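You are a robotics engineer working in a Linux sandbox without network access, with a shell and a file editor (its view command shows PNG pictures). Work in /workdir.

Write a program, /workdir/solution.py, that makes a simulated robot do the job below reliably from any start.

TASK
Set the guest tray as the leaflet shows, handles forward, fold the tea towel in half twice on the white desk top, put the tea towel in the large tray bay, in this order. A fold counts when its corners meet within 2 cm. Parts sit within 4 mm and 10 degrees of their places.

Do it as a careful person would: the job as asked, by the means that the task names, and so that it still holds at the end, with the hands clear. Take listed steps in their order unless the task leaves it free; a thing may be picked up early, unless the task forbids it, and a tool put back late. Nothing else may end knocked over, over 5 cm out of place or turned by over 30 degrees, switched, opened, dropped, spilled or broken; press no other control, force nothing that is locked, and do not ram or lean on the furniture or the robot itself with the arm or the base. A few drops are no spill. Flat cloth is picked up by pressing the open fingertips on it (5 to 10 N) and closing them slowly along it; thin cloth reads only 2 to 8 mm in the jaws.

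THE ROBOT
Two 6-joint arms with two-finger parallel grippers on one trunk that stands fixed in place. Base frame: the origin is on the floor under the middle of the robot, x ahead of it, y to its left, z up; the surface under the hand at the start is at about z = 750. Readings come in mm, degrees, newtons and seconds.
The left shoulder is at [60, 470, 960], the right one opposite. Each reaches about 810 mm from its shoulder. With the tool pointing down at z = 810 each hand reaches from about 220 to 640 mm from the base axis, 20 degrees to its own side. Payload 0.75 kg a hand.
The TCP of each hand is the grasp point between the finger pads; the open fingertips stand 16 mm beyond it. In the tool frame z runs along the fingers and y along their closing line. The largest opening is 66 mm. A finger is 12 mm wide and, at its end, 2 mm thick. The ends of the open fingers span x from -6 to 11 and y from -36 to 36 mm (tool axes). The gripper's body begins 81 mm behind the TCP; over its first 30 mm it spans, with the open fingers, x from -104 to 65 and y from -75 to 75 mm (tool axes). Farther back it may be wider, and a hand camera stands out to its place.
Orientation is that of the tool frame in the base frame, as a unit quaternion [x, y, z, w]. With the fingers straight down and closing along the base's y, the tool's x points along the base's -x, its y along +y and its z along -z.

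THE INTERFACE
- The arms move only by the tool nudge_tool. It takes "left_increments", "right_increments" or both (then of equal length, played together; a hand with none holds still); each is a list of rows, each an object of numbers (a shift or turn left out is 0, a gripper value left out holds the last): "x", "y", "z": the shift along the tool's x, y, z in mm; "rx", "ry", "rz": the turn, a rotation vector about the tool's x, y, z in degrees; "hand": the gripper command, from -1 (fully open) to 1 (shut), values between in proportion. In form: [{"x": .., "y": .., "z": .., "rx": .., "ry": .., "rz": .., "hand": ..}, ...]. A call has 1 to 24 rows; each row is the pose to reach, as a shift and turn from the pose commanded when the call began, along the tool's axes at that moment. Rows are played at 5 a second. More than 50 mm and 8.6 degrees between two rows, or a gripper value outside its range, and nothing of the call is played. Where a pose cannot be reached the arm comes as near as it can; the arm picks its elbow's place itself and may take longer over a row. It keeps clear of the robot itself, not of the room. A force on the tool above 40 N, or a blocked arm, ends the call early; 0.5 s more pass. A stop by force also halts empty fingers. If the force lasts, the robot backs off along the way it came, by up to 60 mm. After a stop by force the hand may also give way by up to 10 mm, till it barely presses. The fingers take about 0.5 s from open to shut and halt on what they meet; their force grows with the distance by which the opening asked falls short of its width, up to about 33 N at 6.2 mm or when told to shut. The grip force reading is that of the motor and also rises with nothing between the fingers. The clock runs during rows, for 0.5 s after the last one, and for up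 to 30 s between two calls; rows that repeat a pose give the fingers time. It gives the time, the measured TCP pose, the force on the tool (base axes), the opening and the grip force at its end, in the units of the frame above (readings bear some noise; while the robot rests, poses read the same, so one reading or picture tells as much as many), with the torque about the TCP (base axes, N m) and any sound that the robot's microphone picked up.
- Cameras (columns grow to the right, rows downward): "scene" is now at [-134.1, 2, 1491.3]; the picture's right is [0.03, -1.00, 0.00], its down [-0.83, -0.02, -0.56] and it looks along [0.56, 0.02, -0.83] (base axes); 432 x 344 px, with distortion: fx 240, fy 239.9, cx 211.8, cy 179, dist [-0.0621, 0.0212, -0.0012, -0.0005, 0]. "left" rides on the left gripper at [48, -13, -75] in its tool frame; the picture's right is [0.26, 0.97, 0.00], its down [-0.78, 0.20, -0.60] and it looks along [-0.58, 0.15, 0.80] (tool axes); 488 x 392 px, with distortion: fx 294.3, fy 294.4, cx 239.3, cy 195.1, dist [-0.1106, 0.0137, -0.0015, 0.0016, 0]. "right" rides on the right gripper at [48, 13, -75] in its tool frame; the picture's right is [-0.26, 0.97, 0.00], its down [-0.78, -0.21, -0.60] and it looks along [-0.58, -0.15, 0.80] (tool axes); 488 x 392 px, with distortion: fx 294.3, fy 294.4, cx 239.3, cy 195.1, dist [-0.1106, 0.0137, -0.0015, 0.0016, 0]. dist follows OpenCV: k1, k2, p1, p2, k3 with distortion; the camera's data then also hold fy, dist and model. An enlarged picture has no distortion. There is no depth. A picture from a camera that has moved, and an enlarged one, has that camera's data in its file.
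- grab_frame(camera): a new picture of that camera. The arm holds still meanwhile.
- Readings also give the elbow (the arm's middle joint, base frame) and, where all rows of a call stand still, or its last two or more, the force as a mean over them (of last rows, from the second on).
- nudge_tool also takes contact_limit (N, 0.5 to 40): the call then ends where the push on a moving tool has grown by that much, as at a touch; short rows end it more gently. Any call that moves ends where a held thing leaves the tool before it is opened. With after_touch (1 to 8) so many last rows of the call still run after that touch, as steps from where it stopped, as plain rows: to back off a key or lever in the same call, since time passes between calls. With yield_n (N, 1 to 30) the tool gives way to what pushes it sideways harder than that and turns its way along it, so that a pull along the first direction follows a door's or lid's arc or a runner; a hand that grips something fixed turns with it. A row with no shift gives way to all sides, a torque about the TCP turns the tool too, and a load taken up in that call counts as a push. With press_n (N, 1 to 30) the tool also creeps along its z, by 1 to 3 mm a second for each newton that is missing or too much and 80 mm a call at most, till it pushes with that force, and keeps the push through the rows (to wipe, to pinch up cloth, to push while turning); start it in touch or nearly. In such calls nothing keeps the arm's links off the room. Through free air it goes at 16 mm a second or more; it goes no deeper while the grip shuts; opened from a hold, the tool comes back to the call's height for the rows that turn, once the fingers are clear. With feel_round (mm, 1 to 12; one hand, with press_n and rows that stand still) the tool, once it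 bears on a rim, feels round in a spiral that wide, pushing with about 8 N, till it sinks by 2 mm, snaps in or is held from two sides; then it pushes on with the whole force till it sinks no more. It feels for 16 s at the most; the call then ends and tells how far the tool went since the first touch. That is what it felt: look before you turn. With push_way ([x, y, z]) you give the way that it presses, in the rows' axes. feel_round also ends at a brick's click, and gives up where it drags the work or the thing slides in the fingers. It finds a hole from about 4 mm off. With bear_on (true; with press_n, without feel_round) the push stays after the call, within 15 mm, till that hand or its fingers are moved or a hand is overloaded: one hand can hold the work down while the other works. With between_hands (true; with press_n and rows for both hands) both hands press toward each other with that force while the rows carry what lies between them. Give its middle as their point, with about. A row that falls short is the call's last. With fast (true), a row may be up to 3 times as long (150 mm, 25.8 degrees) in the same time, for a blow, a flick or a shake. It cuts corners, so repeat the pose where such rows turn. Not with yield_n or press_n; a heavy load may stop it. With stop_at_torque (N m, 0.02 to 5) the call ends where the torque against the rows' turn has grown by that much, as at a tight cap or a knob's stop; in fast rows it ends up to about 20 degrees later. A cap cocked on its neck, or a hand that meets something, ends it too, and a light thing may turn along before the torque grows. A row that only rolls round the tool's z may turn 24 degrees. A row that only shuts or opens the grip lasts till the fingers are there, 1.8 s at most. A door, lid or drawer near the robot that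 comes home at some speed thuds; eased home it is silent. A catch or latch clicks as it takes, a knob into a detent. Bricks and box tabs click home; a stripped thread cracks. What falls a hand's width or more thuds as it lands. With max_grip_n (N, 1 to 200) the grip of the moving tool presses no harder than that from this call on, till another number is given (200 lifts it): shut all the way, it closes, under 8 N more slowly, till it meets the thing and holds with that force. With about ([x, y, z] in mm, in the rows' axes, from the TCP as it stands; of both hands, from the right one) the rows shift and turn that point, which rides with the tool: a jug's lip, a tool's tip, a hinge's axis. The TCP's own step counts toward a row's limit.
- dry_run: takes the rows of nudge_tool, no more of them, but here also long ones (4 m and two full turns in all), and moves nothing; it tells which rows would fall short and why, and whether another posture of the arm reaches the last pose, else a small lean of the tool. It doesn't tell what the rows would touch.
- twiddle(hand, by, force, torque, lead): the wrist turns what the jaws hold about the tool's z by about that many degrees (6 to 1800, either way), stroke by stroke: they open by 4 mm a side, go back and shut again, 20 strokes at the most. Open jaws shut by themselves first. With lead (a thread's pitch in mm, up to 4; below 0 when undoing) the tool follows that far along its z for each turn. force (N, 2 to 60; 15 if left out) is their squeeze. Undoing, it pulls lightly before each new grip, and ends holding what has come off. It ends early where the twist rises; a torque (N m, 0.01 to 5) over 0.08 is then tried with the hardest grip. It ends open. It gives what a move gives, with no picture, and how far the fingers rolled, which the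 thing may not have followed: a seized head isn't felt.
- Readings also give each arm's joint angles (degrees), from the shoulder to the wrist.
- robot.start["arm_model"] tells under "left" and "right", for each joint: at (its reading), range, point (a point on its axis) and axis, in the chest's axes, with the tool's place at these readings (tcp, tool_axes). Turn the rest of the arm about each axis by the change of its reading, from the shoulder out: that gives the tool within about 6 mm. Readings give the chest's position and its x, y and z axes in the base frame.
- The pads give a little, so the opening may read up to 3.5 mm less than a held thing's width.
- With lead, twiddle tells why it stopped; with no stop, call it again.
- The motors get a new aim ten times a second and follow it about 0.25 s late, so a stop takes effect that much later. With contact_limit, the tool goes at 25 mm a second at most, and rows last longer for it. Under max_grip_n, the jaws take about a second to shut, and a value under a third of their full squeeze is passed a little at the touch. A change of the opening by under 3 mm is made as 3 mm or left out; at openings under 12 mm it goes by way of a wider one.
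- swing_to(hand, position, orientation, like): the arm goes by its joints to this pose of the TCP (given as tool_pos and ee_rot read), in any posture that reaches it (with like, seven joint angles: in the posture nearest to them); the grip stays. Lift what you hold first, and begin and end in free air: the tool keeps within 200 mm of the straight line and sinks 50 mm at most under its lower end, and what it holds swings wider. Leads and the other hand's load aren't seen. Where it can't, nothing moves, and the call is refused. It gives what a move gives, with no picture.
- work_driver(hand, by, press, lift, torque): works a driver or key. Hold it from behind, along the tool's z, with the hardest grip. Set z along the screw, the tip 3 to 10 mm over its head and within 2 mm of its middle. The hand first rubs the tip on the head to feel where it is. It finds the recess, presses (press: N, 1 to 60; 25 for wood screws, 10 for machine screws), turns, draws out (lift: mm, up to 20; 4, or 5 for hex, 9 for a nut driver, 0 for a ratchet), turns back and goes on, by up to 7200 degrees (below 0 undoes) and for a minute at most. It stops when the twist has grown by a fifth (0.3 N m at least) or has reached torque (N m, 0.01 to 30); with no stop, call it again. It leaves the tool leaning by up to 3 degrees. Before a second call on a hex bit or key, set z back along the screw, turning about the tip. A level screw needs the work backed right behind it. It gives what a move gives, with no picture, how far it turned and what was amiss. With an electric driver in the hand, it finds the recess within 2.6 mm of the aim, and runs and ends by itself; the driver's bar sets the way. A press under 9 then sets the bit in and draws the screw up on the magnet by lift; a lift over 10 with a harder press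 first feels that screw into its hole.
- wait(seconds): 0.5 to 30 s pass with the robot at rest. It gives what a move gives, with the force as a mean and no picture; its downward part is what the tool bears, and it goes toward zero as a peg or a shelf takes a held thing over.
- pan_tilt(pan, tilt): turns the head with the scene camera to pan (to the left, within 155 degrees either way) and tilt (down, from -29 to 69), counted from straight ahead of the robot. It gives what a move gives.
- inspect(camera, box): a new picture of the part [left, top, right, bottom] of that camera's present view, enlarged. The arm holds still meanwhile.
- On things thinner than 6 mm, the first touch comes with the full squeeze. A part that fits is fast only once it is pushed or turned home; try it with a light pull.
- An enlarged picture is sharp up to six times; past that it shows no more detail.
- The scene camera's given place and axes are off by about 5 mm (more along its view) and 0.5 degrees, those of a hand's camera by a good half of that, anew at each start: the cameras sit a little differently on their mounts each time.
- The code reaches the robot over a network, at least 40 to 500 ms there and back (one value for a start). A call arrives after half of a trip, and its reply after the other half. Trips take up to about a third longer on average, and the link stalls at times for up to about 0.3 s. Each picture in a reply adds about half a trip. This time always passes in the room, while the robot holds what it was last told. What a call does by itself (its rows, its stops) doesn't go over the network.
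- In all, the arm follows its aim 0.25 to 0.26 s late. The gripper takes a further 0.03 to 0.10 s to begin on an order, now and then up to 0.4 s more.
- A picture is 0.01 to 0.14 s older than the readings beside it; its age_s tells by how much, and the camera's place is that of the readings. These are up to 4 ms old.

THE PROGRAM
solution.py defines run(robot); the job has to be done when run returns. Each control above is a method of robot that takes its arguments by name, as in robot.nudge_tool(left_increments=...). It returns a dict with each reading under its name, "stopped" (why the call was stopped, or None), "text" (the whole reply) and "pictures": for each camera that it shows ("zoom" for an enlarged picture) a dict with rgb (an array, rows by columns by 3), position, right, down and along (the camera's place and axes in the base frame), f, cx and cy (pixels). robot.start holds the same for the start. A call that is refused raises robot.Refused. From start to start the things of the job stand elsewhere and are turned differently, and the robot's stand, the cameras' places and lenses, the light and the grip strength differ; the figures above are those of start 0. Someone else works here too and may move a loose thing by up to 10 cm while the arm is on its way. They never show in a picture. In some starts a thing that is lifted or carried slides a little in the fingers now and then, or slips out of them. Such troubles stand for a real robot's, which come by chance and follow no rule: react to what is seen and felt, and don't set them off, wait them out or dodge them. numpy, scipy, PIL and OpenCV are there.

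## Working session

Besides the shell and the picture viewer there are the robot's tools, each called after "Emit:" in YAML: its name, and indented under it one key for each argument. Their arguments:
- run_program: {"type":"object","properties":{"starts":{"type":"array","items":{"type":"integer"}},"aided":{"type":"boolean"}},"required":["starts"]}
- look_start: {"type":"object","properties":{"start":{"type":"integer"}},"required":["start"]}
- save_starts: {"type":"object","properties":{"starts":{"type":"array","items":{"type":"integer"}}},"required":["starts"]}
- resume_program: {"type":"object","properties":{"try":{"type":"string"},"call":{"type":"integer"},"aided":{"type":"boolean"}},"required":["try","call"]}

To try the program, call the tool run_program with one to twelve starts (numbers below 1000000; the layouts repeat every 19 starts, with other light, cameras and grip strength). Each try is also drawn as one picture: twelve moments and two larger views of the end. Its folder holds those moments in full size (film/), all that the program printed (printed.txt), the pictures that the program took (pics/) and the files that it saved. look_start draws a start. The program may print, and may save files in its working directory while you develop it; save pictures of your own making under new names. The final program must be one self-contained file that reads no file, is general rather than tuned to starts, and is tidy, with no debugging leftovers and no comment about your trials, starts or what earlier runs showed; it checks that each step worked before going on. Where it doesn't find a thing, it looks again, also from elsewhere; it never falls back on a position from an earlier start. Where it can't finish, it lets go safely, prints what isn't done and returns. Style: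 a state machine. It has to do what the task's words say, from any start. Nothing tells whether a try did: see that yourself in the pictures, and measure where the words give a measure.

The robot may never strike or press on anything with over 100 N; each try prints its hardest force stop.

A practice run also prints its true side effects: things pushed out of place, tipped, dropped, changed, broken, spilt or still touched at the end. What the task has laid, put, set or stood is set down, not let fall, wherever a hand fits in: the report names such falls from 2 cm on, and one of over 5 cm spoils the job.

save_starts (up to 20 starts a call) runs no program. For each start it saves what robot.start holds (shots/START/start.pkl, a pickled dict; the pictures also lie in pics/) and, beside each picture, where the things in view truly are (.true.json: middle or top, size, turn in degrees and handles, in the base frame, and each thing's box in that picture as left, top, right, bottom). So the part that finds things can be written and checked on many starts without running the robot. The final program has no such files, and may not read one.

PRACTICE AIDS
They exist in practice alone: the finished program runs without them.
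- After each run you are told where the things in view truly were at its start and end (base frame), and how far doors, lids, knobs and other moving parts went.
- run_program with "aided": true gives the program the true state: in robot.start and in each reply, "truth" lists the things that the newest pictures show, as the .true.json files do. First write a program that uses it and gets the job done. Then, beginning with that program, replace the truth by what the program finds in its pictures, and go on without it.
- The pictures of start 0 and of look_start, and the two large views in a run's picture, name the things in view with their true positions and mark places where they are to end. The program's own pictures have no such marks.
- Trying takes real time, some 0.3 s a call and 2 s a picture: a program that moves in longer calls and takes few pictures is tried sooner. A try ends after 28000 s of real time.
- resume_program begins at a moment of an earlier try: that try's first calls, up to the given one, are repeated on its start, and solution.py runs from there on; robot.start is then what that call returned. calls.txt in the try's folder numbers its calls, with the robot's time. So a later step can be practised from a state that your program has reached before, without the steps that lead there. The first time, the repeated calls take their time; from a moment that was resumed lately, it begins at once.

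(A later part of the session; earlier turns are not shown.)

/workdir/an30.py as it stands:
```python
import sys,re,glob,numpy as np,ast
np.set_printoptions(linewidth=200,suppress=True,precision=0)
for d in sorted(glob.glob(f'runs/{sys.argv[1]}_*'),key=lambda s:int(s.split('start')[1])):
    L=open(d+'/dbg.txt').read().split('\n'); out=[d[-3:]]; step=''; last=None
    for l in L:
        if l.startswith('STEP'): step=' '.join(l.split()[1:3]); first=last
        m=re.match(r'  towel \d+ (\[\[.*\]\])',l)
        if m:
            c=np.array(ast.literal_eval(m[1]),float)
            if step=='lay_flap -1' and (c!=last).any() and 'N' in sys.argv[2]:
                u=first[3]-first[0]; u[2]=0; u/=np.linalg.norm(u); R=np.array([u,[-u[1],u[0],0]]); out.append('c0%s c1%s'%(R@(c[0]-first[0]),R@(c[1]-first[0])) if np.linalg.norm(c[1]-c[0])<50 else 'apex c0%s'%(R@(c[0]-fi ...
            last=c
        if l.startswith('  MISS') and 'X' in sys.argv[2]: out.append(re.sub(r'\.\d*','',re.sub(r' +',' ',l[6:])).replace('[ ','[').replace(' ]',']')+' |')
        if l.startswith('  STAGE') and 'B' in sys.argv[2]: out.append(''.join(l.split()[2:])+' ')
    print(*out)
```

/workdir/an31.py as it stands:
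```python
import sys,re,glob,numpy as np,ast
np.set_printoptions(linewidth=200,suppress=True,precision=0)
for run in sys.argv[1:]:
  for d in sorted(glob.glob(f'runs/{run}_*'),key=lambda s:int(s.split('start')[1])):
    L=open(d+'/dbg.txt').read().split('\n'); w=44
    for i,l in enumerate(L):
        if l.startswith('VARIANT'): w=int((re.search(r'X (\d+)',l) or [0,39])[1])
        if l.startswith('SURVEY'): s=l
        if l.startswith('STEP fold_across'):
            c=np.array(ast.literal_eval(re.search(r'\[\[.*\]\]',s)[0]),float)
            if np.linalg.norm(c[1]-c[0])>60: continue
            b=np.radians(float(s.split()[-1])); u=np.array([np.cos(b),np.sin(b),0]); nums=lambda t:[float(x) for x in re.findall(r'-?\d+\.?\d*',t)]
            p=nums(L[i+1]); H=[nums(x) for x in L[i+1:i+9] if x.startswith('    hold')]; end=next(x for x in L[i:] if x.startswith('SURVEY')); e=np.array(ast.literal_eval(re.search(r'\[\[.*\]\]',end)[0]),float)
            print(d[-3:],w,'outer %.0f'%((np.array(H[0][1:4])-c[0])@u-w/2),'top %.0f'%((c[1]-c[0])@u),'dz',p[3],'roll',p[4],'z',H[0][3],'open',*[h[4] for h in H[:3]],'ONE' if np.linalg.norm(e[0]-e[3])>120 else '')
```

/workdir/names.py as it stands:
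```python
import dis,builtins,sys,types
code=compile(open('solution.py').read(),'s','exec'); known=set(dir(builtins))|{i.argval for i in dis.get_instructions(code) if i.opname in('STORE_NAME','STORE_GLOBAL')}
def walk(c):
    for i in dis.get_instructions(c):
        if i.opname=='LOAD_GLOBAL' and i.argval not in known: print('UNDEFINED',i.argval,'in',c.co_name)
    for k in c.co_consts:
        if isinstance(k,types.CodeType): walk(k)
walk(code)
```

```bash
cd /workdir && python3 cmp4.py 034; python3 an31.py 034; python3 an30.py 034 X
```

```text
399/0 0 A 1 | sl 412x300/0.99 M/2.4 -205,-188 N/2.2 (7,-5) F/1.8 (18,4)(2,-10) X/8.4 (4,-9)(-3,-5)(4,-2)=10/15 B/6.7 (-11,4)(-10,-1)(-2,3)=11/17
400/1 18 A 0 | M/2.0 -202,-191 N/1.7 (5,-6) F/2.0 (16,1)(0,-9) X/3.3 (6,-5)(4,-11)(-5,7)=20/21 B/4.3 (-1,4)(-3,2)(-12,16)=20/20
401/2 34 A 1 | M/2.2 -200,-191 N/2.2 (6,-7) F/1.8 (13,-4)(4,-6) X/2.2 !did_not_get_both_plies (7,-5)(-3,5) X/6.8 !did_not_get_both_plies (1,-19)(-7,13) X/3.2 (47,26)(48,13)(-8,18)=57/57 B/5.4 (47,17)(59,6)(-15,20)=75/75
402/3 0 A 1 | M/2.0 -208,-193 N/1.6 (6,-15) F/1.8 (10,-12)(2,-5) X/3.2 (7,-8)(15,-18)(1,-3)=23/23 B/4.6 (9,-5)(14,-11)(-1,0)=18/19
405/6 18 A 1 | M/2.0 -205,-190 N/2.0 (9,-12) F/2.0 (21,-2)(-1,-12) X/3.9 (7,-8)(-5,-8)(1,-6)=11/18 B/6.2 (-15,9)(-18,1)(-11,5)=18/22
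406/7 34 A 0 | M/2.0 -211,-188 N/1.8 (5,-15) F/1.8 (15,-7)(4,-8) X/3.9 (10,5)(1,-1)(4,-8)=14/15 B/5.5 (-3,12)(2,5)(0,-7)=19/20
407/8 0 A 1 | sl 411x298/1.00 M/2.2 -200,-195 N/1.9 (8,-9) F/1.6 (15,-4)(4,-2) X/3.8 (2,4)(-5,1)(1,0)=7/13 B/8.0 (-9,10)(-8,3)(0,2)=13/17
408/9 18 A 1 | sl 411x299/1.00 M/2.3 -202,-195 N/2.6 (10,-10) F/2.0 (17,-6)(4,-6) X/2.9 (13,-5)(4,-10)(5,-6)=13/15 B/7.8 (2,3)(-1,-8)(1,-3)=11/12
411/12 34 A 1 | M/2.2 -200,-193 N/1.8 (6,-8) F/1.5 (12,-5)(4,-3) X/6.2 !did_not_get_both_plies (12,-7)(0,0) X/3.5 (52,7)(45,3)(-2,7)=53/53 B/5.1 (43,13)(45,15)(-4,10)=49/49
413/14 0 A 0 | M/2.2 -209,-192 N/2.2 (16,-7) F/1.6 (19,-6)(7,-8) X/3.0 (-1,-14)(-6,-22)(6,-5)=22/26 cuff (2,-11)(-6,-22)(6,-4)=22/22 cuff (3,-7)(-7,-19)(6,-4)=20/20 cuff (4,-8)(-7,-20)(6,-6)=21/21 B/5.4 (-10,-2)(-12,-15)(1,-2)=19/19
414/15 18 A 1 | M/2.1 -205,-186 N/1.8 (3,-7) F/1.8 (7,-5)(-12,6) X/4.2 (-54,3)(-24,-1)(-10,12)=54/54 cuff (-55,1)(-33,-7)(-12,10)=55/55 cuff (7,11)(11,4)(-6,15)=20/20 B/8.3 (-17,23)(-7,13)(-21,21)=29/30
417/18 34 A 1 | M/2.5 -208,-189 N/1.7 (8,-8) F/2.0 (14,-2)(2,-7) X/3.3 (22,-14)(9,-14)(3,-5)=26/26 cuff !_fell_short_of_its_aim (21,-16)(9,-13)(3,-5)=26/26 cuff (21,-16)(9,-13)(3,-5)=26/26 cuff (21,-16)(9,-13)(3,-5)=26/26 B/6.5 (23,-12)(13,-5)(4,-3)=25/26
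399 39 outer 4 top 18 dz -1.1 roll 1.6 z 751.8 open 8.4 3.2 3.2 
400 39 outer 4 top 16 dz 0.2 roll 1.4 z 752.7 open 3.3 3.3 3.3 
401 39 outer -3 top 13 dz -0.1 roll 1.6 z 752.5 open 2.2 ONE
401 39 outer -2 top 7 dz -0.0 roll 1.6 z 752.6 open 6.8 6.5 ONE
401 39 outer -2 top 1 dz -0.7 roll 1.7 z 752.1 open 3.2 3.2 3.2 
402 39 outer 6 top 10 dz -2.5 roll 1.5 z 751.1 open 3.2 3.0 3.0 
405 39 outer 2 top 21 dz -1.4 roll 1.7 z 752.1 open 3.9 3.5 3.5 
406 39 outer -0 top 15 dz -2.7 roll 1.5 z 750.7 open 3.9 3.6 3.6 
407 39 outer 3 top 15 dz -1.5 roll 1.6 z 751.8 open 3.8 3.2 3.2 
408 39 outer 4 top 17 dz 0.6 roll 1.3 z 753.5 open 2.9 2.9 2.9 
411 39 outer 3 top 12 dz 1.3 roll 1.3 z 753.9 open 6.2 2.6 ONE
411 39 outer 11 top 12 dz 0.5 roll 1.3 z 753.3 open 3.5 3.3 3.3 
413 39 outer 0 top 19 dz -0.3 roll 1.4 z 752.5 open 3.0 3.0 3.0 
414 39 outer -5 top 7 dz -0.2 roll 1.5 z 752.7 open 4.2 3.9 3.9 
417 39 outer 2 top 14 dz -2.6 roll 1.7 z 750.9 open 3.3 3.2 3.2 
399  [-2 -3] drag 13 c3 [13 -8] |
400  [3 -1] drag -1 c3 [2 -5] |
401  [-7 -14] drag -6 c3 [6 -14] |  [-11 1] drag -6 c3 [6 -13] |  [-14 2] drag 7 c3 [6 -13] |
402  [-16 9] drag 0 c3 [-4 -4] |  [2 -2] drag 4 c3 [-0 -3] |
405  [4 5] drag 0 c3 [9 -3] |  [2 1] drag 0 c3 [9 -3] |
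406  [21 -5] drag 0 c3 [3 -10] |  [3 2] drag -2 c3 [3 -10] |
407  [-10 -0] drag 8 c3 [7 -8] |  [-8 1] drag 18 c3 [16 -10] |  [-6 0] drag 24 c3 [22 -10] |
408  [0 -3] drag 1 c3 [2 -1] |
411  [-6 1] drag 2 c3 [5 -2] |  [-3 -5] drag 6 c3 [6 -1] |  [-12 6] drag 10 c3 [5 -2] |
413  [-1 -3] drag 6 c3 [12 -1] |
414  [1 -1] drag 0 c3 [5 -19] |
417  [22 -2] drag 0 c3 [-0 5] |  [7 12] drag -3 c3 [-0 5] |  [5 -4] drag -2 c3 [-0 5] |
```

```bash
cd /workdir && cat src/f_cloth.py
```

```text
# ---------------------------------------------------------- handling the towel

TIPS = np.array([2.7, 0.0, 16.0])
TOWEL_BOX = box_corners((200, 100), (790, 650), DESK + 10)
NARROW_GRIPPER = gripper_points(34)
PINCH_FORCE = 7
TWO_PLIES = (2.65, 5.2)  # what the jaws read on a double edge
# Carrying an edge over: radius of its arc, how far in from the arc and how high it peaks, and its slack.
MIDDLE_ARC = (128, 0, 154, -10)
MIDDLE_SHIFT = 4
FLAP_ARCS = {1: (132, 35, 150, -12), -1: (135, 35, 150, 3)}
# Where the fingertips end, from the spot that the cloth in them is to cover: along, to the left, up.
MIDDLE_AIM = (-6, -16, 9)
FLAP_AIMS = {1: (-3, -20, 17), -1: (8, 3, 17)}
END_PINCH = (74, 42, 0)  # in from the open side, opening, outer finger in from the end
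END_LIFT, END_SHORT, END_DROP = 220, 16, 15
BAY_LIFT = 105
CUFF_LANES = ((100, -25), (50, 10), (90, 0))  # in from the open side, and bearing
TOP_BODY = patch((55, 175), (-125, -12))
CUFF_FIT = .82
TOP_AIM = (5, -5)
BULGE = 0
ANCHOR = 0
BAY_PINCH = 44


class ClothHand:
    """The moves of a hand that works cloth with its fingertips."""

    def __init__(self, cell, arm):
        self.cell, self.arm = cell, arm

    def tips(self):
        return apply(self.arm.tool(), TIPS)

    def yaw(self):
        return bearing(self.arm.tool()[:3, 1]) - 90

    def reach(self, point, yaw, toward=None, tilt=np.zeros(3)):
        """Pose with the fingertips on a point, leaning toward a bearing no more than the arm and the wall need."""
        toward = bearing(point - SHOULDER[self.arm.side]) if toward is None else toward
        upright = turn(np.cross(tilt, UP)) @ tool_pose(point, yaw, 0)[:3, :3]
        front = max(self.cell.wall() - 14, point[0] + 22)
        for lean in range(60):
            rotation = turn(-lean * heading(toward + 90)) @ upright
            tool = raised(pose(point - rotation @ TIPS, rotation), 4.6 * abs(rotation[2, 0]) + abs(rotation[2, 1]))
            q = self.arm.solve(tool)
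            clear = apply(tool, NARROW_GRIPPER)[:, 0].max() < front
            if q is not None and q[2] > 34 and self.arm.margin(tool) > 0 and clear:
                return tool
        raise Trouble("a place on the towel is out of reach")

    def flat_reach(self, point, yaw):
        """Like `reach`, with both fingertips at one height."""
        facing_out = abs(wrap(yaw - bearing(point - SHOULDER[self.arm.side]))) < 90
        return self.reach(point, yaw, yaw if facing_out else yaw + 180)

    def push_way(self):
        """The way to press, in the tool's axes, so that the soft arm bears straight down."""
        arm = self.arm
        slopes = np.array([apply(arm.tool(arm.q + .1 * step), TIPS) - self.tips() for step in np.eye(6)])
        give = slopes.T @ (np.array([.15, .15, .125, .5, .5, .5]) * slopes[:, 2])
        return (-unit(give) @ arm.tool()[:3, :3]).tolist()

    def press(self, tool, opening, force):
        """Come down on the cloth with open fingers."""
        arm = self.arm
        self.cell.travel(arm, raised(tool, 35))
        arm.jaws(opening, opening, max_grip_n=200)
        arm.line(raised(tool, 8))
        arm.line(raised(tool, 1.5), 6)
        arm.settle(apply(tool, TIPS) + 1.5 * UP, TIPS, 1.5, 1)
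        arm.jaws(*[opening] * 8, press_n=force, push_way=self.push_way())

    def pinch(self, point, height, yaw, opening, pinned=0):
        self.press(self.flat_reach(point * LEVEL + (DESK + height) * UP, yaw), opening, PINCH_FORCE)
        try:
            self.gather(pinned)
        except Slip:
            self.gather(pinned)
        self.check_hold()

    def gather(self, pinned):
        """Close the fingers slowly along the cloth; if `pinned`, the one toward the tool's y stays where it is."""
        arm = self.arm
        openings = np.r_[np.linspace(arm.opening, 0, round(arm.opening / 4) + 1), 0, 0]
        arm.send([{"y": pinned * float(arm.opening - opening) / 2, "hand": float(1 - opening / 33)} for opening in openings],
                 press_n=PINCH_FORCE, push_way=self.push_way())

    def check_hold(self):
        if self.arm.opening < .6:
            raise Trouble("the fingers hold no cloth")

    def lead(self, tools, speed=14.0, **options):
        """Lead the fingertips on a smooth path through these poses."""
        tools = [self.arm.tool()] + tools
        first = tools[0][:3, :3]
        knots = np.array([np.r_[apply(tool, TIPS), turn_vector(tool[:3, :3] @ first.T)] for tool in tools])
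        marks = np.r_[0, np.cumsum(np.linalg.norm(np.diff(knots, axis=0), axis=1) + .01)]
        path = PchipInterpolator(marks / marks[-1], knots)

        def tool_at(t):
            rotation = turn(path(t)[3:]) @ first
            return pose(path(t)[:3] - rotation @ TIPS, rotation)

        self.arm.follow(tool_at, speed, **options)

    def carry(self, tools, speed=14.0):
        self.lead(tools, speed)
        self.check_hold()

    def lift(self, height):
        tool = raised(self.arm.tool(), height)
        self.lead([tool if self.arm.ease(tool) > 8 else self.reach(self.tips() + height * UP, self.yaw())], 10)

    def release(self):
        self.arm.jaws(16, 32, 32)
        self.lift(35)

    def arc(self, start, start_yaw, end, end_yaw, way, arc):
        """Poses that take a pinched edge over a crease that lies across `way`; the second is the peak."""
        radius, peak_in, height, slack = arc
        crease = end * LEVEL + DESK * UP - radius * way
        back = (start - crease) @ way
        aside, turning = (start - crease) * LEVEL - back * way, wrap(start_yaw - end_yaw)
        stations = (((back + peak_in) / 2, .57 * height + 4, .75), (peak_in, height + 6, .5),
                    (.574 * (radius + slack), .819 * (radius + slack) + 4, .28),
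                    (.883 * (radius + slack), .47 * (radius + slack) + 4, .1), (radius, end[2] - DESK, 0))
        return [self.reach(crease + out * way + up * UP + share * aside, end_yaw + share * turning)
                for out, up, share in stations]

    def sweep(self, point, way, opening, lean, back, ahead, height):
        """Slip the hindmost fingertip under a cuff that lies toward `back` of a point, and turn it over."""
        yaw = bearing(way) - 90

        def station(out, up):
            tool = self.reach(point * LEVEL + (out + opening / 2) * way + (DESK + up) * UP, yaw, tilt=lean * way)
            tip = apply(tool, [(x, -np.sign(tool[:3, 1] @ way) * opening / 2, 16) for x in (-1.8, 7.5)])
            return pose(tool[:3, 3] + (point + out * way - tip.mean(0)) * LEVEL + (DESK + up - tip[:, 2].min()) * UP, tool[:3, :3])

        if self.tips()[2] > DESK + 100:
            self.cell.travel(self.arm, station(-back, height + 35))
        self.arm.jaws(*np.linspace(self.arm.opening, opening, 4)[1:], opening)
        self.lead([station(-back, height + 22), station(-back, height + 2)], 7)
        self.lead([station(-back / 2, height), station(0, height + 1), station(ahead / 2, height + 8),
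                   station(ahead + 5, height + 16), station(ahead + 10, height + 45)], 6)


class Towel:
    """Folds the towel with the left hand: lengthwise by its middle and its two flaps, then across."""

    def __init__(self, cell):
        self.cell, self.hand = cell, ClothHand(cell, cell.arms["left"])
        self.outline = self.shape = self.flat = None

    def look(self, box=TOWEL_BOX):
        return Sight(self.cell.zoom(box))

    def survey(self):
        """See how the towel lies, with both arms out of the way; None once it has reached the tray."""
        self.cell.make_way()
        self.outline = self.look(box_corners((200, -200), (790, 650), DESK + 10)).outline()
        if self.outline[:, 1].mean() < self.cell.tray()[1, 3] + TRAY_HALF[1]:
            return None
        self.shape = Shape(self.look(box_corners(self.outline.min(0) - 30, self.outline.max(0) + 30, DESK + 10)))
        if self.shape.measures(TOWEL_LENGTH, TOWEL_WIDTH, 22):
            self.flat = self.shape
        return self.shape

    def lies_in_bay(self):
        """Whether all of the towel shows within the large bay."""
        return (abs(apply(inverse(self.cell.tray()), self.outline)[:, :2] + [RINGS_TO_BAY - 10, 0]) < [108, 145]).all()

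    def wanted_shift(self):
        """How far the flat towel should be drawn forward and to the left, to lie clear of the robot and the tray."""
        tray_side = self.cell.tray()[1, 3] + TRAY_HALF[1]
        ahead = max(278 - self.shape.point(self.shape.length - TOWEL_LENGTH + 4, 0)[0], 0)
        return np.array([ahead, np.clip(tray_side + 30 - self.outline[:, 1].min(), 0, .6 * ahead), 0])

    def slide(self):
        """Draw the flat towel forward by its far end, under the open fingertips."""
        hand, shape, shift = self.hand, self.shape, self.wanted_shift()
        start = shape.point(shape.length - 35, shape.width / 2 - .5 * wrap(bearing(shift) - shape.bearing))
        hand.press(hand.flat_reach(start - 2 * UP, shape.bearing), 66, 3)
        hand.lead([hand.flat_reach(hand.tips() + shift, shape.bearing)], 6, press_n=3, push_way=hand.push_way())
        hand.lift(35)

    def carry_middle(self, attempt):
        """Carry the middle of the right edge onto the left edge; the two ends trail as flaps."""
        hand, shape = self.hand, self.shape
        middle = shape.length / 2 + MIDDLE_SHIFT
        pattern = shape.sight.pattern(shape.frame, np.vstack([patch((-12, 200), (-70, 12), 5), patch((200, 300), (-30, 12), 5)]))
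        hand.pinch(shape.point(middle, shape.right_edge(middle) - 8), 1, shape.bearing, 24 + 4 * attempt)
        start, yaw, frame = hand.tips(), hand.yaw(), shape.frame
        aim = np.array(MIDDLE_AIM) + (apply(inverse(frame), start)[0], 0, 0)
        for stations in (slice(2), slice(2, None)):
            frame, fit = self.look().match(pattern, frame)
            if fit < .65 and hand.tips()[2] < DESK + 20:
                raise Trouble("the towel is not where it was")
            hand.carry(hand.arc(start, yaw, apply(frame, aim), bearing(frame[:3, 0]), frame[:3, 1], MIDDLE_ARC)[stations])
        hand.release()

    def lay_flap(self, way, attempt):
        """Lay the corner of the near (-1) or far (1) flap on the corner below it."""
        hand, shape, opening = self.hand, self.shape, 25 + way + 2 * attempt
        corner, inward = shape.flap(way)
        self.cell.travel(hand.arm, raised(hand.flat_reach(corner + 10 * heading(inward) - 22 * heading(inward - 90), inward - 90), 55))
        hand.arm.jaws(40, 40)
        seen, halving, fit = Sight(self.cell.photo(hand.arm)).corner(corner, inward, 12)
        if fit > .7:
            corner, inward = seen, halving
        hand.pinch(corner + (opening / 2 - 2) * heading(inward), 1, inward - 90, opening)
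        end = apply(shape.frame, np.array(FLAP_AIMS[way]) + (shape.length * (way > 0), 0, 0))
        stations = hand.arc(hand.tips(), inward - 90, end, shape.bearing - 42 * way, shape.left, FLAP_ARCS[way])
        hand.carry(stations[:2])
        hand.carry(stations[2:])
        hand.release()

    def fold_across(self, attempt):
        """Lay the near end of the strip on its far end, and lay it again while the picture shows it off."""
        hand, shape = self.hand, self.shape
        across, opening, inset = END_PINCH
        opening, yaw = opening + 4 * attempt, shape.bearing - 90
        near, far = shape.near_end(across), self.flat.length + 3
        pattern = shape.sight.pattern(shape.frame, patch((far - 70, far + 16), (-170, 16), 5))
        hand.pinch(shape.point(near + inset + opening / 2, across), 3, yaw, opening)
        start = hand.tips() * LEVEL + DESK * UP
        if hand.arm.opening > TWO_PLIES[0]:
            hand.carry([hand.reach(start + 10 * shape.along + 80 * UP, yaw)], 10)
        if not TWO_PLIES[0] < hand.arm.opening < TWO_PLIES[1]:
            hand.lead([hand.reach(start - .15 * (hand.tips()[2] - DESK) * shape.along + 8 * UP, yaw)], 8)
            raise Trouble("the fingers did not get both plies")
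        hand.carry([hand.reach(start + 25 * shape.along + END_LIFT * UP, yaw)], 10)
        corner = self.look().match(pattern, shape.frame, (-150, 10), 32, 10)[0] @ pose((far, 0, 0))
        edge, along = shape.sight.far_edge(shape.frame @ pose((far, 0, 0))), corner[:3, 0]
        end, yaw = apply(corner, (END_SHORT - inset - opening, -across, END_DROP)), bearing(along) - 90
        rise = hand.tips() - end + 27 * UP
        for again in range(3):
            descent = [hand.reach(end + share * rise + BULGE * np.sin(np.pi * share ** .8) * (.75 * along + .66 * UP), yaw)
                       for share in (.7, .45, .2, 0)]
            if again:
                hand.carry(descent[2::-1], 10)
            hand.carry(descent, 10)
            sight = self.look()
            miss, drag = self.top_miss(sight, corner), (sight.far_edge(corner) - edge) * along
            self.spy(miss, drag, corner)
            if np.linalg.norm(miss - drag) < 5:
                break
            end = hand.tips() * LEVEL + end[2] * UP - miss + drag
        hand.sweep(hand.tips(), along, 66, 8, 33, 40, 11)

    def top_miss(self, sight, corner):
        """How far the corner of the ply on top lies from where it should, by the pattern that the ply shows."""
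        flat, goal = self.flat, corner @ pose((*TOP_AIM, 10), turn([0, 180, 0]))
        seen, fit = sight.match(flat.sight.pattern(flat.frame, TOP_BODY), goal, (-24, 28), 24, 8)
        return (seen - goal)[:3, 3] * (fit > .7)

    def has_cuff(self):
        """Whether some of the packet's far end fails to show the ply that should lie on top."""
        shape, flat = self.shape, self.flat
        frame = raised(shape.frame, 10) @ pose((shape.length - 10, 0, 0), turn([0, 180, 0]))
        frame, _ = shape.sight.match(flat.sight.pattern(flat.frame, TOP_BODY), frame, (-24, 24), 16, 6)
        ends = (flat.sight.pattern(flat.frame, patch((6, 56), lane, 3)) for lane in ((-66, -6), (-130, -75)))
        return min(shape.sight.match(end, frame, (-8, 8), 8, 4)[1] for end in ends) < CUFF_FIT

    def open_cuff(self, attempt):
        shape, (across, slant) = self.shape, CUFF_LANES[attempt]
        self.hand.sweep(shape.point(shape.length - 50, across), heading(shape.bearing + slant), 0, 20, 45, 45, 11)

    def move_to_bay(self, attempt):
        """Lead the packet by its crease over the tray's rim, and lay it in the large bay."""
        hand, shape, tray = self.hand, self.shape, self.cell.tray()
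        across, opening, way = shape.width / 2, BAY_PINCH + 4 * attempt, -tray[:3, 1]
        yaw, last = shape.bearing - 90, bearing(tray[:3, 0])
        hand.pinch(shape.point(shape.near_end(across) + opening / 2 - 5, across), 7, yaw, opening, ANCHOR)
        start = hand.tips()
        rim, end = apply(tray, [(-RINGS_TO_BAY - 15, 190, 0), (-RINGS_TO_BAY, -90, 0)])

        def station(point, height, share):
            return hand.reach(point * LEVEL + (DESK + height) * UP, yaw + share * (last - yaw))

        hand.carry([station(start, BAY_LIFT / 2, 0), station(start + 10 * way, BAY_LIFT, .05)], 8)
        hand.carry([station(np.array([rim[0], .6 * start[1] + .4 * rim[1], 0]), BAY_LIFT, .6), station(rim, BAY_LIFT, 1)], 8)
        hand.carry([station(end - 58 * way, BAY_LIFT, 1)], 8)
        hand.carry([station(end - 26 * way, .55 * BAY_LIFT, 1), station(end, 17, 1)], 8)
        self.cell.touch_tray(1)
        hand.arm.jaws(10, 20, 20)
        hand.arm.line(hand.arm.tool() @ pose((0, 0, -45)), 8)
```

```bash
cd /workdir && cat src/g_job.py; cat p3.py p4.py mk.sh
```

```text
# --------------------------------------------------------- the state machine

MOST_TROUBLES, MOST_ATTEMPTS = 10, 4


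class Job:
    """Each state does one step, and names the state that comes next."""

    def __init__(self, robot):
        self.robot, self.cell = robot, Cell(robot)
        self.world, self.parts, self.towel = self.cell.world, Parts(self.cell), Towel(self.cell)
        self.troubles, self.attempts, self.checkpoint = 0, {}, self.survey

    def survey(self):
        cell = self.cell
        cell.make_way()
        cell.find_rings()
        cell.find_leaflet()
        cell.find_things(self.world.holders + self.world.cups)
        for arm in cell.arms.values():
            cell.make_way(arm)
            cell.calibrate(arm)
        return self.check_tray

    def check_tray(self):
        parts, holders = self.parts, self.world.holders
        self.checkpoint = self.check_tray
        self.cell.check_things()
        for thing in holders + self.world.cups:
            if not thing.found:
                raise Trouble(f"the {thing} is not to be seen")
        if not all(map(parts.is_set, holders)):
            return self.set_holder
        return self.check_towel if all(map(self.world.cup_in, holders)) else self.set_cup

    def set_holder(self):
        parts = self.parts
        for holder in self.world.holders:
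            if not parts.is_set(holder):
                cup = self.world.cup_in(holder)
                parts.hop(cup or holder, parts.free_spot(cup) if cup else parts.place_in_ring(holder))
                return self.set_holder
        return self.check_tray

    def set_cup(self):
        parts, world = self.parts, self.world
        placed = [world.cup_in(holder) for holder in world.holders]
        if all(placed) or not all(map(parts.is_set, world.holders)):
            return self.check_tray
        seat = world.foot(world.holders[placed.index(None)]) * LEVEL + (TRAY_FLOOR + CUP_SEAT) * UP
        free = [cup for cup in world.cups if cup not in placed]
        parts.hop(min(free, key=lambda cup: np.linalg.norm(world.foot(cup) - seat)), pose(seat))
        return self.set_cup

    def attempt(self, step):
        """How often a step has been tried before; it is given up after a few."""
        self.attempts[step] = self.attempts.get(step, -1) + 1
        if self.attempts[step] >= MOST_ATTEMPTS:
            raise GiveUp(f"{step} did not work")
        return self.attempts[step]

    def check_towel(self):
        towel, self.checkpoint = self.towel, self.check_towel
        shape = towel.survey()
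        if shape is None:
            if not towel.lies_in_bay():
                raise GiveUp("the towel lies over the tray's rim")
            return None
        if shape is towel.flat:
            return self.slide_towel if towel.wanted_shift()[0] > 16 and "sliding" not in self.attempts else self.carry_middle
        if shape.length > TOWEL_LENGTH - 50 and shape.width < TOWEL_WIDTH - 50:
            return self.lay_near_flap if shape.flap(-1) else self.lay_far_flap if shape.flap(1) else self.fold_across
        if shape.length < TOWEL_LENGTH / 2 + 50 and shape.width < TOWEL_WIDTH / 2 + 50:
            return self.open_cuff if towel.has_cuff() and self.attempts.get("opening the cuff") != 2 else self.move_to_bay
        raise GiveUp("the towel is crumpled")

    def slide_towel(self):
        self.attempt("sliding")
        self.towel.slide()
        return self.check_towel

    def carry_middle(self):
        self.towel.carry_middle(self.attempt("carrying the towel's middle over"))
        return self.check_towel

    def lay_far_flap(self):
        self.towel.lay_flap(1, self.attempt("laying the far corner"))
        return self.check_towel

    def lay_near_flap(self):
        self.towel.lay_flap(-1, self.attempt("laying the near corner"))
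        return self.check_towel

    def fold_across(self):
        self.towel.fold_across(self.attempt("the second fold"))
        return self.check_towel

    def open_cuff(self):
        self.towel.open_cuff(self.attempt("opening the cuff"))
        return self.check_towel

    def move_to_bay(self):
        self.towel.move_to_bay(self.attempt("moving the towel to the tray"))
        return self.check_towel

    def let_go(self):
        """Put down whatever a hand holds, and lift both hands clear."""
        parts = self.parts
        if parts.in_hand:
            arm, thing, _ = parts.in_hand
            try:
                if arm.opening > 30:
                    parts.put_aside()
            except Trouble:
                pass
            thing.found, parts.in_hand = False, None
        for arm in self.cell.arms.values():
            if arm.opening < 64:
                arm.jaws(*[32 if arm.opening < 12 else 66] * 3)
            if arm.tool()[2, 3] < DESK + 110:
                arm.line(arm.within_reach(raised(arm.tool(), 45)), 12)

    def run(self):
        state = self.survey
        while state:
            try:
                state = state()
            except Trouble as trouble:
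                print(f"{state.__name__}: {trouble}")
                self.troubles += 1
                self.let_go()
                self.cell.touch_tray(3)
                state = None if self.troubles >= MOST_TROUBLES or isinstance(trouble, GiveUp) else self.checkpoint
import os
NUMBER=int(os.getcwd().split('start')[-1]) if 'start' in os.getcwd() else 0
def spy(cls,name,after,before=None):
    f=getattr(cls,name)
    def g(self,*a,**k):
        if before: before(self,*a,**k)
        r=f(self,*a,**k); after and after(self,r,*a,**k); return r
    setattr(cls,name,g)
def corners(robot):
    for t in robot.truth or []:
        if t['name']=='tea towel': return np.array(t['own_corners'],float),t
    return np.zeros((4,3)),dict(lies_open=0,top_z=0)
SEEN=[]
def seen(T,r,*a):
    c,t=corners(T.cell.robot); dbg('  towel',len(LOG)-1,c.astype(int).tolist(),t['lies_open'],t['top_z']); SEEN.append((len(LOG)-1,r.picture.camera,c)); pickle.dump(SEEN,open('seen.pkl','wb'))
spy(Towel,'look',seen)
def surveyed(T,s):
    c,t=corners(T.cell.robot)
    dbg('SURVEY',len(LOG)-1,c.astype(int).tolist(),'BAY' if s is None else f'{s.length:.0f}x{s.width:.0f}/{s.area/s.length/s.width:.2f} at {s.frame[:2,3]} {s.bearing:.0f}')
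spy(Towel,'survey',surveyed)
spy(Sight,'match',lambda s,r,p,f,*a:dbg('    match',(inverse(f)@r[0])[:2,3],'%.1f fit %.2f'%(bearing((inverse(f)@r[0])[:3,0]),r[1])))
spy(ClothHand,'press',lambda s,r,t,*a:dbg('    pressed',len(LOG)-1,s.tips()-apply(t,TIPS),'roll %.1f'%np.degrees(s.arm.tool()[2,1])))
spy(ClothHand,'check_hold',None,lambda s:dbg('    hold',len(LOG)-1,s.tips(),s.arm.opening))
spy(ClothHand,'pinch',lambda s,r,*a:dbg('    closed',s.arm.opening))
for n in 'slide carry_middle lay_flap fold_across open_cuff move_to_bay'.split(): spy(Towel,n,None,lambda s,*a,n=n:dbg('STEP',n,*[x for x in a if np.isscalar(x)]))
def towel_only(J):
    def survey():
        c=J.cell; c.make_way(); c.find_rings(); c.find_leaflet(); c.calibrate(c.arms['left']); return J.check_towel
    J.survey=survey
def _spy(s,miss,drag,c):
    R=inverse(c)[:3,:3]; dbg('  MISS',(R@(miss-drag))[:2],'drag',(R@drag)[0].round(),'c3',apply(inverse(c),corners(s.cell.robot)[0][3])[:2])
Towel.spy=_spy
def stage(H,*a,**k):
    if STAGE: 
        H.cell.robot.grab_frame(camera='scene'); c=corners(H.cell.robot)[0]; u=unit((c.mean(0)-H.tips())*LEVEL); dbg('  STAGE',STAGE[0],*['(%d,%d)'%(round(w@u),round(w@np.cross(UP,u))) for w in c[:3]-c[3]])
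STAGE=[]
spy(Towel,'move_to_bay',lambda *a:STAGE.clear(),lambda *a:STAGE.append('B'))
def variant(k): pass
def main(robot):
    J=Job(robot); towel_only(J); variant(NUMBER); J.run(); J.cell.make_way(); J.towel.look(box_corners((200,-200),(790,650)))
    c,t=corners(robot); dbg('END',c.astype(int).tolist(),robot.clock); print('gap',round(max(np.linalg.norm((a-b)[:2]) for a in c for b in c)))
STARTS=[399,400,401,402,405,406,407,408,411,413,414,417]
def variant(n):
    global BULGE,ANCHOR
    k=STARTS.index(n); BULGE=(0,18,34)[k%3]; ANCHOR=(1,0,1,1)[k%4]
    dbg('VARIANT',BULGE,'A',ANCHOR)
cd /workdir; cat src/[a-z]_*.py dev1.py "$@" > solution.py; python3 names.py; date
```

```bash
cd /workdir && cat src/a_base.py
```

```text
import cv2
import numpy as np
from scipy.interpolate import PchipInterpolator

DESK = 750.0
UP, LEVEL = np.array([0.0, 0.0, 1.0]), np.array([1.0, 1.0, 0.0])
SIDES = ("left", "right")


class Trouble(Exception):
    """A step did not work out as planned."""


class Slip(Trouble):
    """Something has left the fingers."""


class GiveUp(Trouble):
    """The job cannot be finished."""


# ---------------------------------------------------------------- geometry

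def turn(vector):
    """Rotation matrix of a rotation vector in degrees."""
    return cv2.Rodrigues(np.radians(np.asarray(vector, float)))[0]


def turn_vector(rotation):
    """Rotation vector, in degrees, of a rotation matrix."""
    skew = np.array([rotation[2, 1] - rotation[1, 2], rotation[0, 2] - rotation[2, 0],
                     rotation[1, 0] - rotation[0, 1]]) / 2
    sine, cosine = np.linalg.norm(skew), (np.trace(rotation[:3, :3]) - 1) / 2
    if cosine < -0.9:
        return np.degrees(cv2.Rodrigues(np.ascontiguousarray(rotation[:3, :3]))[0].ravel())
    return np.degrees(skew * np.arctan2(sine, cosine) / max(sine, 1e-12))


def pose(position=(0, 0, 0), rotation=np.eye(3)):
    matrix = np.eye(4)
    matrix[:3, :3], matrix[:3, 3] = rotation, position
    return matrix


def small_pose(six):
    return pose(six[:3], turn(six[3:6]))


def inverse(matrix):
    return pose(-matrix[:3, 3] @ matrix[:3, :3], matrix[:3, :3].T)


def apply(matrix, points):
    return np.asarray(points, float) @ matrix[:3, :3].T + matrix[:3, 3]


def raised(matrix, height):
    return pose(matrix[:3, 3] + height * UP, matrix[:3, :3])


def spun(matrix, degrees):
    return matrix @ pose(rotation=turn([0, 0, degrees]))


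def heading(degrees):
    """Level unit vector(s) of the given bearing(s)."""
    angle = np.radians(degrees)
    return np.stack([np.cos(angle), np.sin(angle), 0 * angle], -1)


def bearing(vector):
    return np.degrees(np.arctan2(vector[1], vector[0]))


def wrap(degrees):
    return (degrees + 180) % 360 - 180


def unit(vector):
    return vector / (np.linalg.norm(vector, axis=-1, keepdims=True) + 1e-12)


def tool_pose(point, yaw, lean, at=(0, 0, 0)):
    """Pose that has the tool's point `at` on `point`, the fingers leaning toward `yaw`."""
    rotation = turn([0, 0, yaw]) @ turn([0, 180 - lean, 0])
    return pose(point - rotation @ np.asarray(at, float), rotation)


# -------------------------------------------------------------------- arms

SHOULDER = {"left": np.array([60.0, 470.0, 960.0]), "right": np.array([60.0, -470.0, 960.0])}
UPPER_ARM, FOREARM, HAND = np.array([59.55, 0.0, 300.0]), 300.0, 199.5
WRIST_TO_TOOL = turn([0, 90, 0])
JOINT_LOW = np.array([-120, -95, 16, -120, 14, -168])
JOINT_HIGH = np.array([120, 66, 170, 120, 120, 168])
LINK_WEIGHT = np.array([[0, 0, 0], [.8, .7, .9], [0, .7, .9], [0, 0, .9], [0, 0, .9], [0, 0, .9]]) * 9.81e-3


def chain(side, q):
    """Tool pose of the ideal arm and the torques that its weight puts on the joints."""
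    frames = [turn([0, 0, q[0]])]
    for vector in ([0, q[1], 0], [0, q[2] - 90, 0], [q[3], 0, 0], [0, q[4], 0], [q[5], 0, 0]):
        frames.append(frames[-1] @ turn(vector))
    shoulder = SHOULDER[side]
    elbow = shoulder + frames[1] @ UPPER_ARM
    wrist = elbow + frames[2][:, 0] * FOREARM
    axes = np.array([frame[:, k] for frame, k in zip(frames, (2, 1, 1, 0, 1, 0))])
    pivots = np.array([shoulder, shoulder, elbow, wrist, wrist, wrist])
    masses = np.array([.3 * shoulder + .7 * elbow, (elbow + wrist) / 2, wrist + 100 * axes[5]])
    lever = LINK_WEIGHT @ masses - LINK_WEIGHT.sum(1)[:, None] * pivots
    torque = lever[:, 0] * axes[:, 1] - lever[:, 1] * axes[:, 0]
    return pose(wrist + HAND * axes[5], frames[5] @ WRIST_TO_TOOL), torque


def joints_for(side, tool):
    """Joint angles of the ideal arm for a tool pose, or None beyond its reach."""
    wrist = tool[:3, 3] - HAND * tool[:3, 2] - SHOULDER[side]
    span, upper = np.linalg.norm(wrist), np.linalg.norm(UPPER_ARM)
    if not 30 < span < upper + FOREARM:
        return None
    at_shoulder = np.degrees(np.arccos((upper ** 2 + span ** 2 - FOREARM ** 2) / (2 * upper * span)))
    at_elbow = np.degrees(np.arccos((upper ** 2 + FOREARM ** 2 - span ** 2) / (2 * upper * FOREARM)))
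    slant = np.degrees(np.arccos(wrist[2] / span)) - at_shoulder
    q1 = slant - np.degrees(np.arctan2(UPPER_ARM[0], UPPER_ARM[2]))
    pitch = slant + 90 - at_elbow
    m = (turn([0, 0, bearing(wrist)]) @ turn([0, pitch, 0])).T @ tool[:3, :3] @ WRIST_TO_TOOL.T
    wrist_angles = np.arctan2(m[1, 0], -m[2, 0]), np.arccos(np.clip(m[0, 0], -1, 1)), np.arctan2(m[0, 1], m[0, 2])
    return np.r_[bearing(wrist), q1, pitch - q1 + 90, np.degrees(wrist_angles)]


def true_pose(side, q, errors):
    """Where the tool really is, given the arm's errors: joint zeros, flex, and seat of the base."""
    bent = q + errors[:6] + np.r_[0, errors[6:10], 0] * chain(side, q)[1]
    return base_error(side, errors) @ chain(side, bent)[0]


def base_error(side, errors):
    return pose(SHOULDER[side]) @ small_pose(errors[10:16]) @ pose(-SHOULDER[side])


def sag_and_slack(torque):
    """How far each soft joint sags under load, and how far friction holds it back."""
    sag = np.array([0, .1, 0, 0, .08, 0]) + np.array([0, .15, .125, 0, .5, 0]) * torque
    slack = np.array([.3, .12, 0, .12, .12, .35]) + np.array([0, .08, .13, 0, 0, 0]) * abs(torque)
    return sag, slack


class Arm:
    """Moves one arm to true poses, making up for its errors, sag and friction."""

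    def __init__(self, robot, side, errors):
        self.robot, self.side, self.errors = robot, side, errors
        self.read(robot.start)
        self.aimed = self.q

    def read(self, reply):
        x, y, z, w = unit(np.array(reply[self.side + "_ee_rot"], float))
        angle = np.degrees(2 * np.arctan2(np.linalg.norm([x, y, z]), w))
        self.q = joints_for(self.side, pose(reply[self.side + "_tool_pos"], turn(unit(np.array([x, y, z])) * angle)))
        self.opening = reply[self.side + "_opening"]
        self.force = np.array(reply[self.side + "_wrist_force"])

    def tool(self, q=None):
        return true_pose(self.side, self.q if q is None else q, self.errors())

    def solve(self, tool, rough=False):
        """Joint readings at which the tool really has this pose, or None."""
        errors = self.errors()
        q = joints_for(self.side, inverse(base_error(self.side, errors)) @ tool)
        if q is None:
            return None
        q = q - errors[:6]
        if not rough:
            q = q - np.r_[0, errors[6:10], 0] * chain(self.side, q)[1]
        q[5] = wrap(q[5])
        return q

    def margin(self, tool):
        """Degrees that the tightest joint has to spare at this pose."""
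        q = self.solve(tool, rough=True)
        return -90.0 if q is None else min((q - JOINT_LOW).min(), (JOINT_HIGH - q).min())

    def ease(self, tool):
        """Like `margin`, but wary of a stretched elbow, where the arm is hard to steer."""
        q = self.solve(tool, rough=True)
        return -90.0 if q is None else min((q - JOINT_LOW).min() + 6, (JOINT_HIGH - q).min() + 6, q[2] - 22)

    def within_reach(self, tool):
        """The pose, drawn toward the shoulder as far as the arm needs."""
        tool = tool.copy()
        for _ in range(40):
            if self.ease(tool) < 6:
                tool[:3, 3] += 4 * unit((SHOULDER[self.side] - tool[:3, 3]) * LEVEL)
        return tool

    def command(self, q, way=0):
        """The pose to ask for so that the joints get to q, turning this way against their friction."""
        sag, slack = sag_and_slack(chain(self.side, q)[1])
        return chain(self.side, q - sag + slack * way)[0]

    def send(self, rows, **options):
        reply = self.robot.nudge_tool(**{self.side + "_increments": rows}, **options)
        self.read(reply)
        if reply["stopped"]:
            kind = Slip if "left the tool" in reply["stopped"] else Trouble
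            raise kind(f"the {self.side} arm was stopped: {reply['stopped']}")

    def play(self, path, **options):
        """Go through a list of joint readings, and end with no push left on the joints."""
        for part in np.array_split(np.array(path), -(-len(path) // 20)):
            origin = inverse(self.command(self.q + np.clip((self.aimed - self.q) / 2, -.3, .3)))
            last, way, commands = self.q, np.zeros(6), []
            for q in part:
                turning = abs(q - last) > 0.05
                way, last = np.where(turning, np.sign(q - last), way), np.where(turning, q, last)
                commands.append(self.command(q, way))
            rows, self.aimed = [np.zeros(6)], part[-1]
            for command in commands + 2 * commands[-1:] + [self.command(self.aimed)]:
                row = np.r_[(origin @ command)[:3, 3], turn_vector(origin @ command)]
                length = np.linalg.norm((row - rows[-1]).reshape(2, 3), axis=1) / [48, 8.4]
                rows += list(np.linspace(rows[-1], row, int(length.max()) + 2)[1:])
            for first in range(1, len(rows), 24):
                steps = [inverse(small_pose(rows[first - 1])) @ small_pose(row) for row in rows[first:first + 24]]
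                self.send([dict(zip(("x", "y", "z", "rx", "ry", "rz"), np.r_[step[:3, 3], turn_vector(step)].tolist()))
                           for step in steps], **options)
            if abs(self.q - self.aimed).max() > 12:
                raise Trouble(f"the {self.side} hand fell short of its aim")

    def paced(self, joints_at, speed):
        """Cut a path (a function on 0..1) into rows that start and end gently."""
        marks = np.linspace(0, 1, 61)
        tools = [chain(self.side, joints_at(mark))[0] for mark in marks]
        steps = [inverse(a) @ b for a, b in zip(tools, tools[1:])]
        effort = np.cumsum([0] + [max(np.linalg.norm(step[:3, 3]) / speed,
                                      np.linalg.norm(turn_vector(step)) / 6.0, 1e-6) for step in steps])
        shares = np.cumsum(np.r_[.5, np.ones(int(effort[-1])), .5]) if effort[-1] > .5 else np.ones(1)
        return [joints_at(mark) for mark in np.interp(shares / shares[-1] * effort[-1], effort, marks)]

    def swing(self, route, speed=27.0):
        """Go by way of these joint readings, all joints turning evenly between them."""
        route = np.array(route)
        marks = np.cumsum(np.r_[0, abs(np.diff(route, axis=0)).max(1) + 1e-6])
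        self.play(self.paced(lambda t: np.array([np.interp(t * marks[-1], marks, angles) for angles in route.T]), speed))

    def follow(self, tool_at, speed=20.0, **options):
        """Lead the tool from where it is along a path of true poses (a function on 0..1)."""
        def joints_at(t):
            q = self.solve(tool_at(t))
            if q is None:
                raise Trouble(f"the path is beyond the reach of the {self.side} arm")
            return q
        lag = self.q - joints_at(0)
        self.play(self.paced(lambda t: joints_at(t) + (1 - t) ** 2 * lag, speed), **options)

    def line(self, goal, speed=20.0):
        start = self.tool()
        swivel = turn_vector(start[:3, :3].T @ goal[:3, :3])
        self.follow(lambda t: pose(start[:3, 3] + t * (goal - start)[:3, 3], start[:3, :3] @ turn(t * swivel)), speed)

    def settle(self, point, at=(0, 0, 0), within=1.0, tries=3, **options):
        """Bring the tool's point `at` onto a nearby `point`, by the shoulder and the wrist alone."""
        fine = np.eye(6)[[1, 3, 4]]
        for _ in range(tries):
            start = end = self.q
            if np.linalg.norm((point - apply(self.tool(), at)) * [1, 1, .4]) < within:
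                break
            for _ in range(2):
                here = apply(self.tool(end), at)
                slopes = np.array([apply(self.tool(end + .1 * step), at) - here for step in fine]) / .1
                end = end + np.linalg.solve(slopes.T, point - here) @ fine
            end = np.where(abs(end - start) > .12, end, start)
            self.play(self.paced(lambda t: start + t * (end - start), 7), **options)
        return point - apply(self.tool(), at)

    def jaws(self, *openings, **options):
        """Set the jaws to these openings (mm), a row each, with the arm standing still."""
        self.send([{"hand": float(np.clip(1 - opening / 33, -1, 1))} for opening in openings], **options)
```

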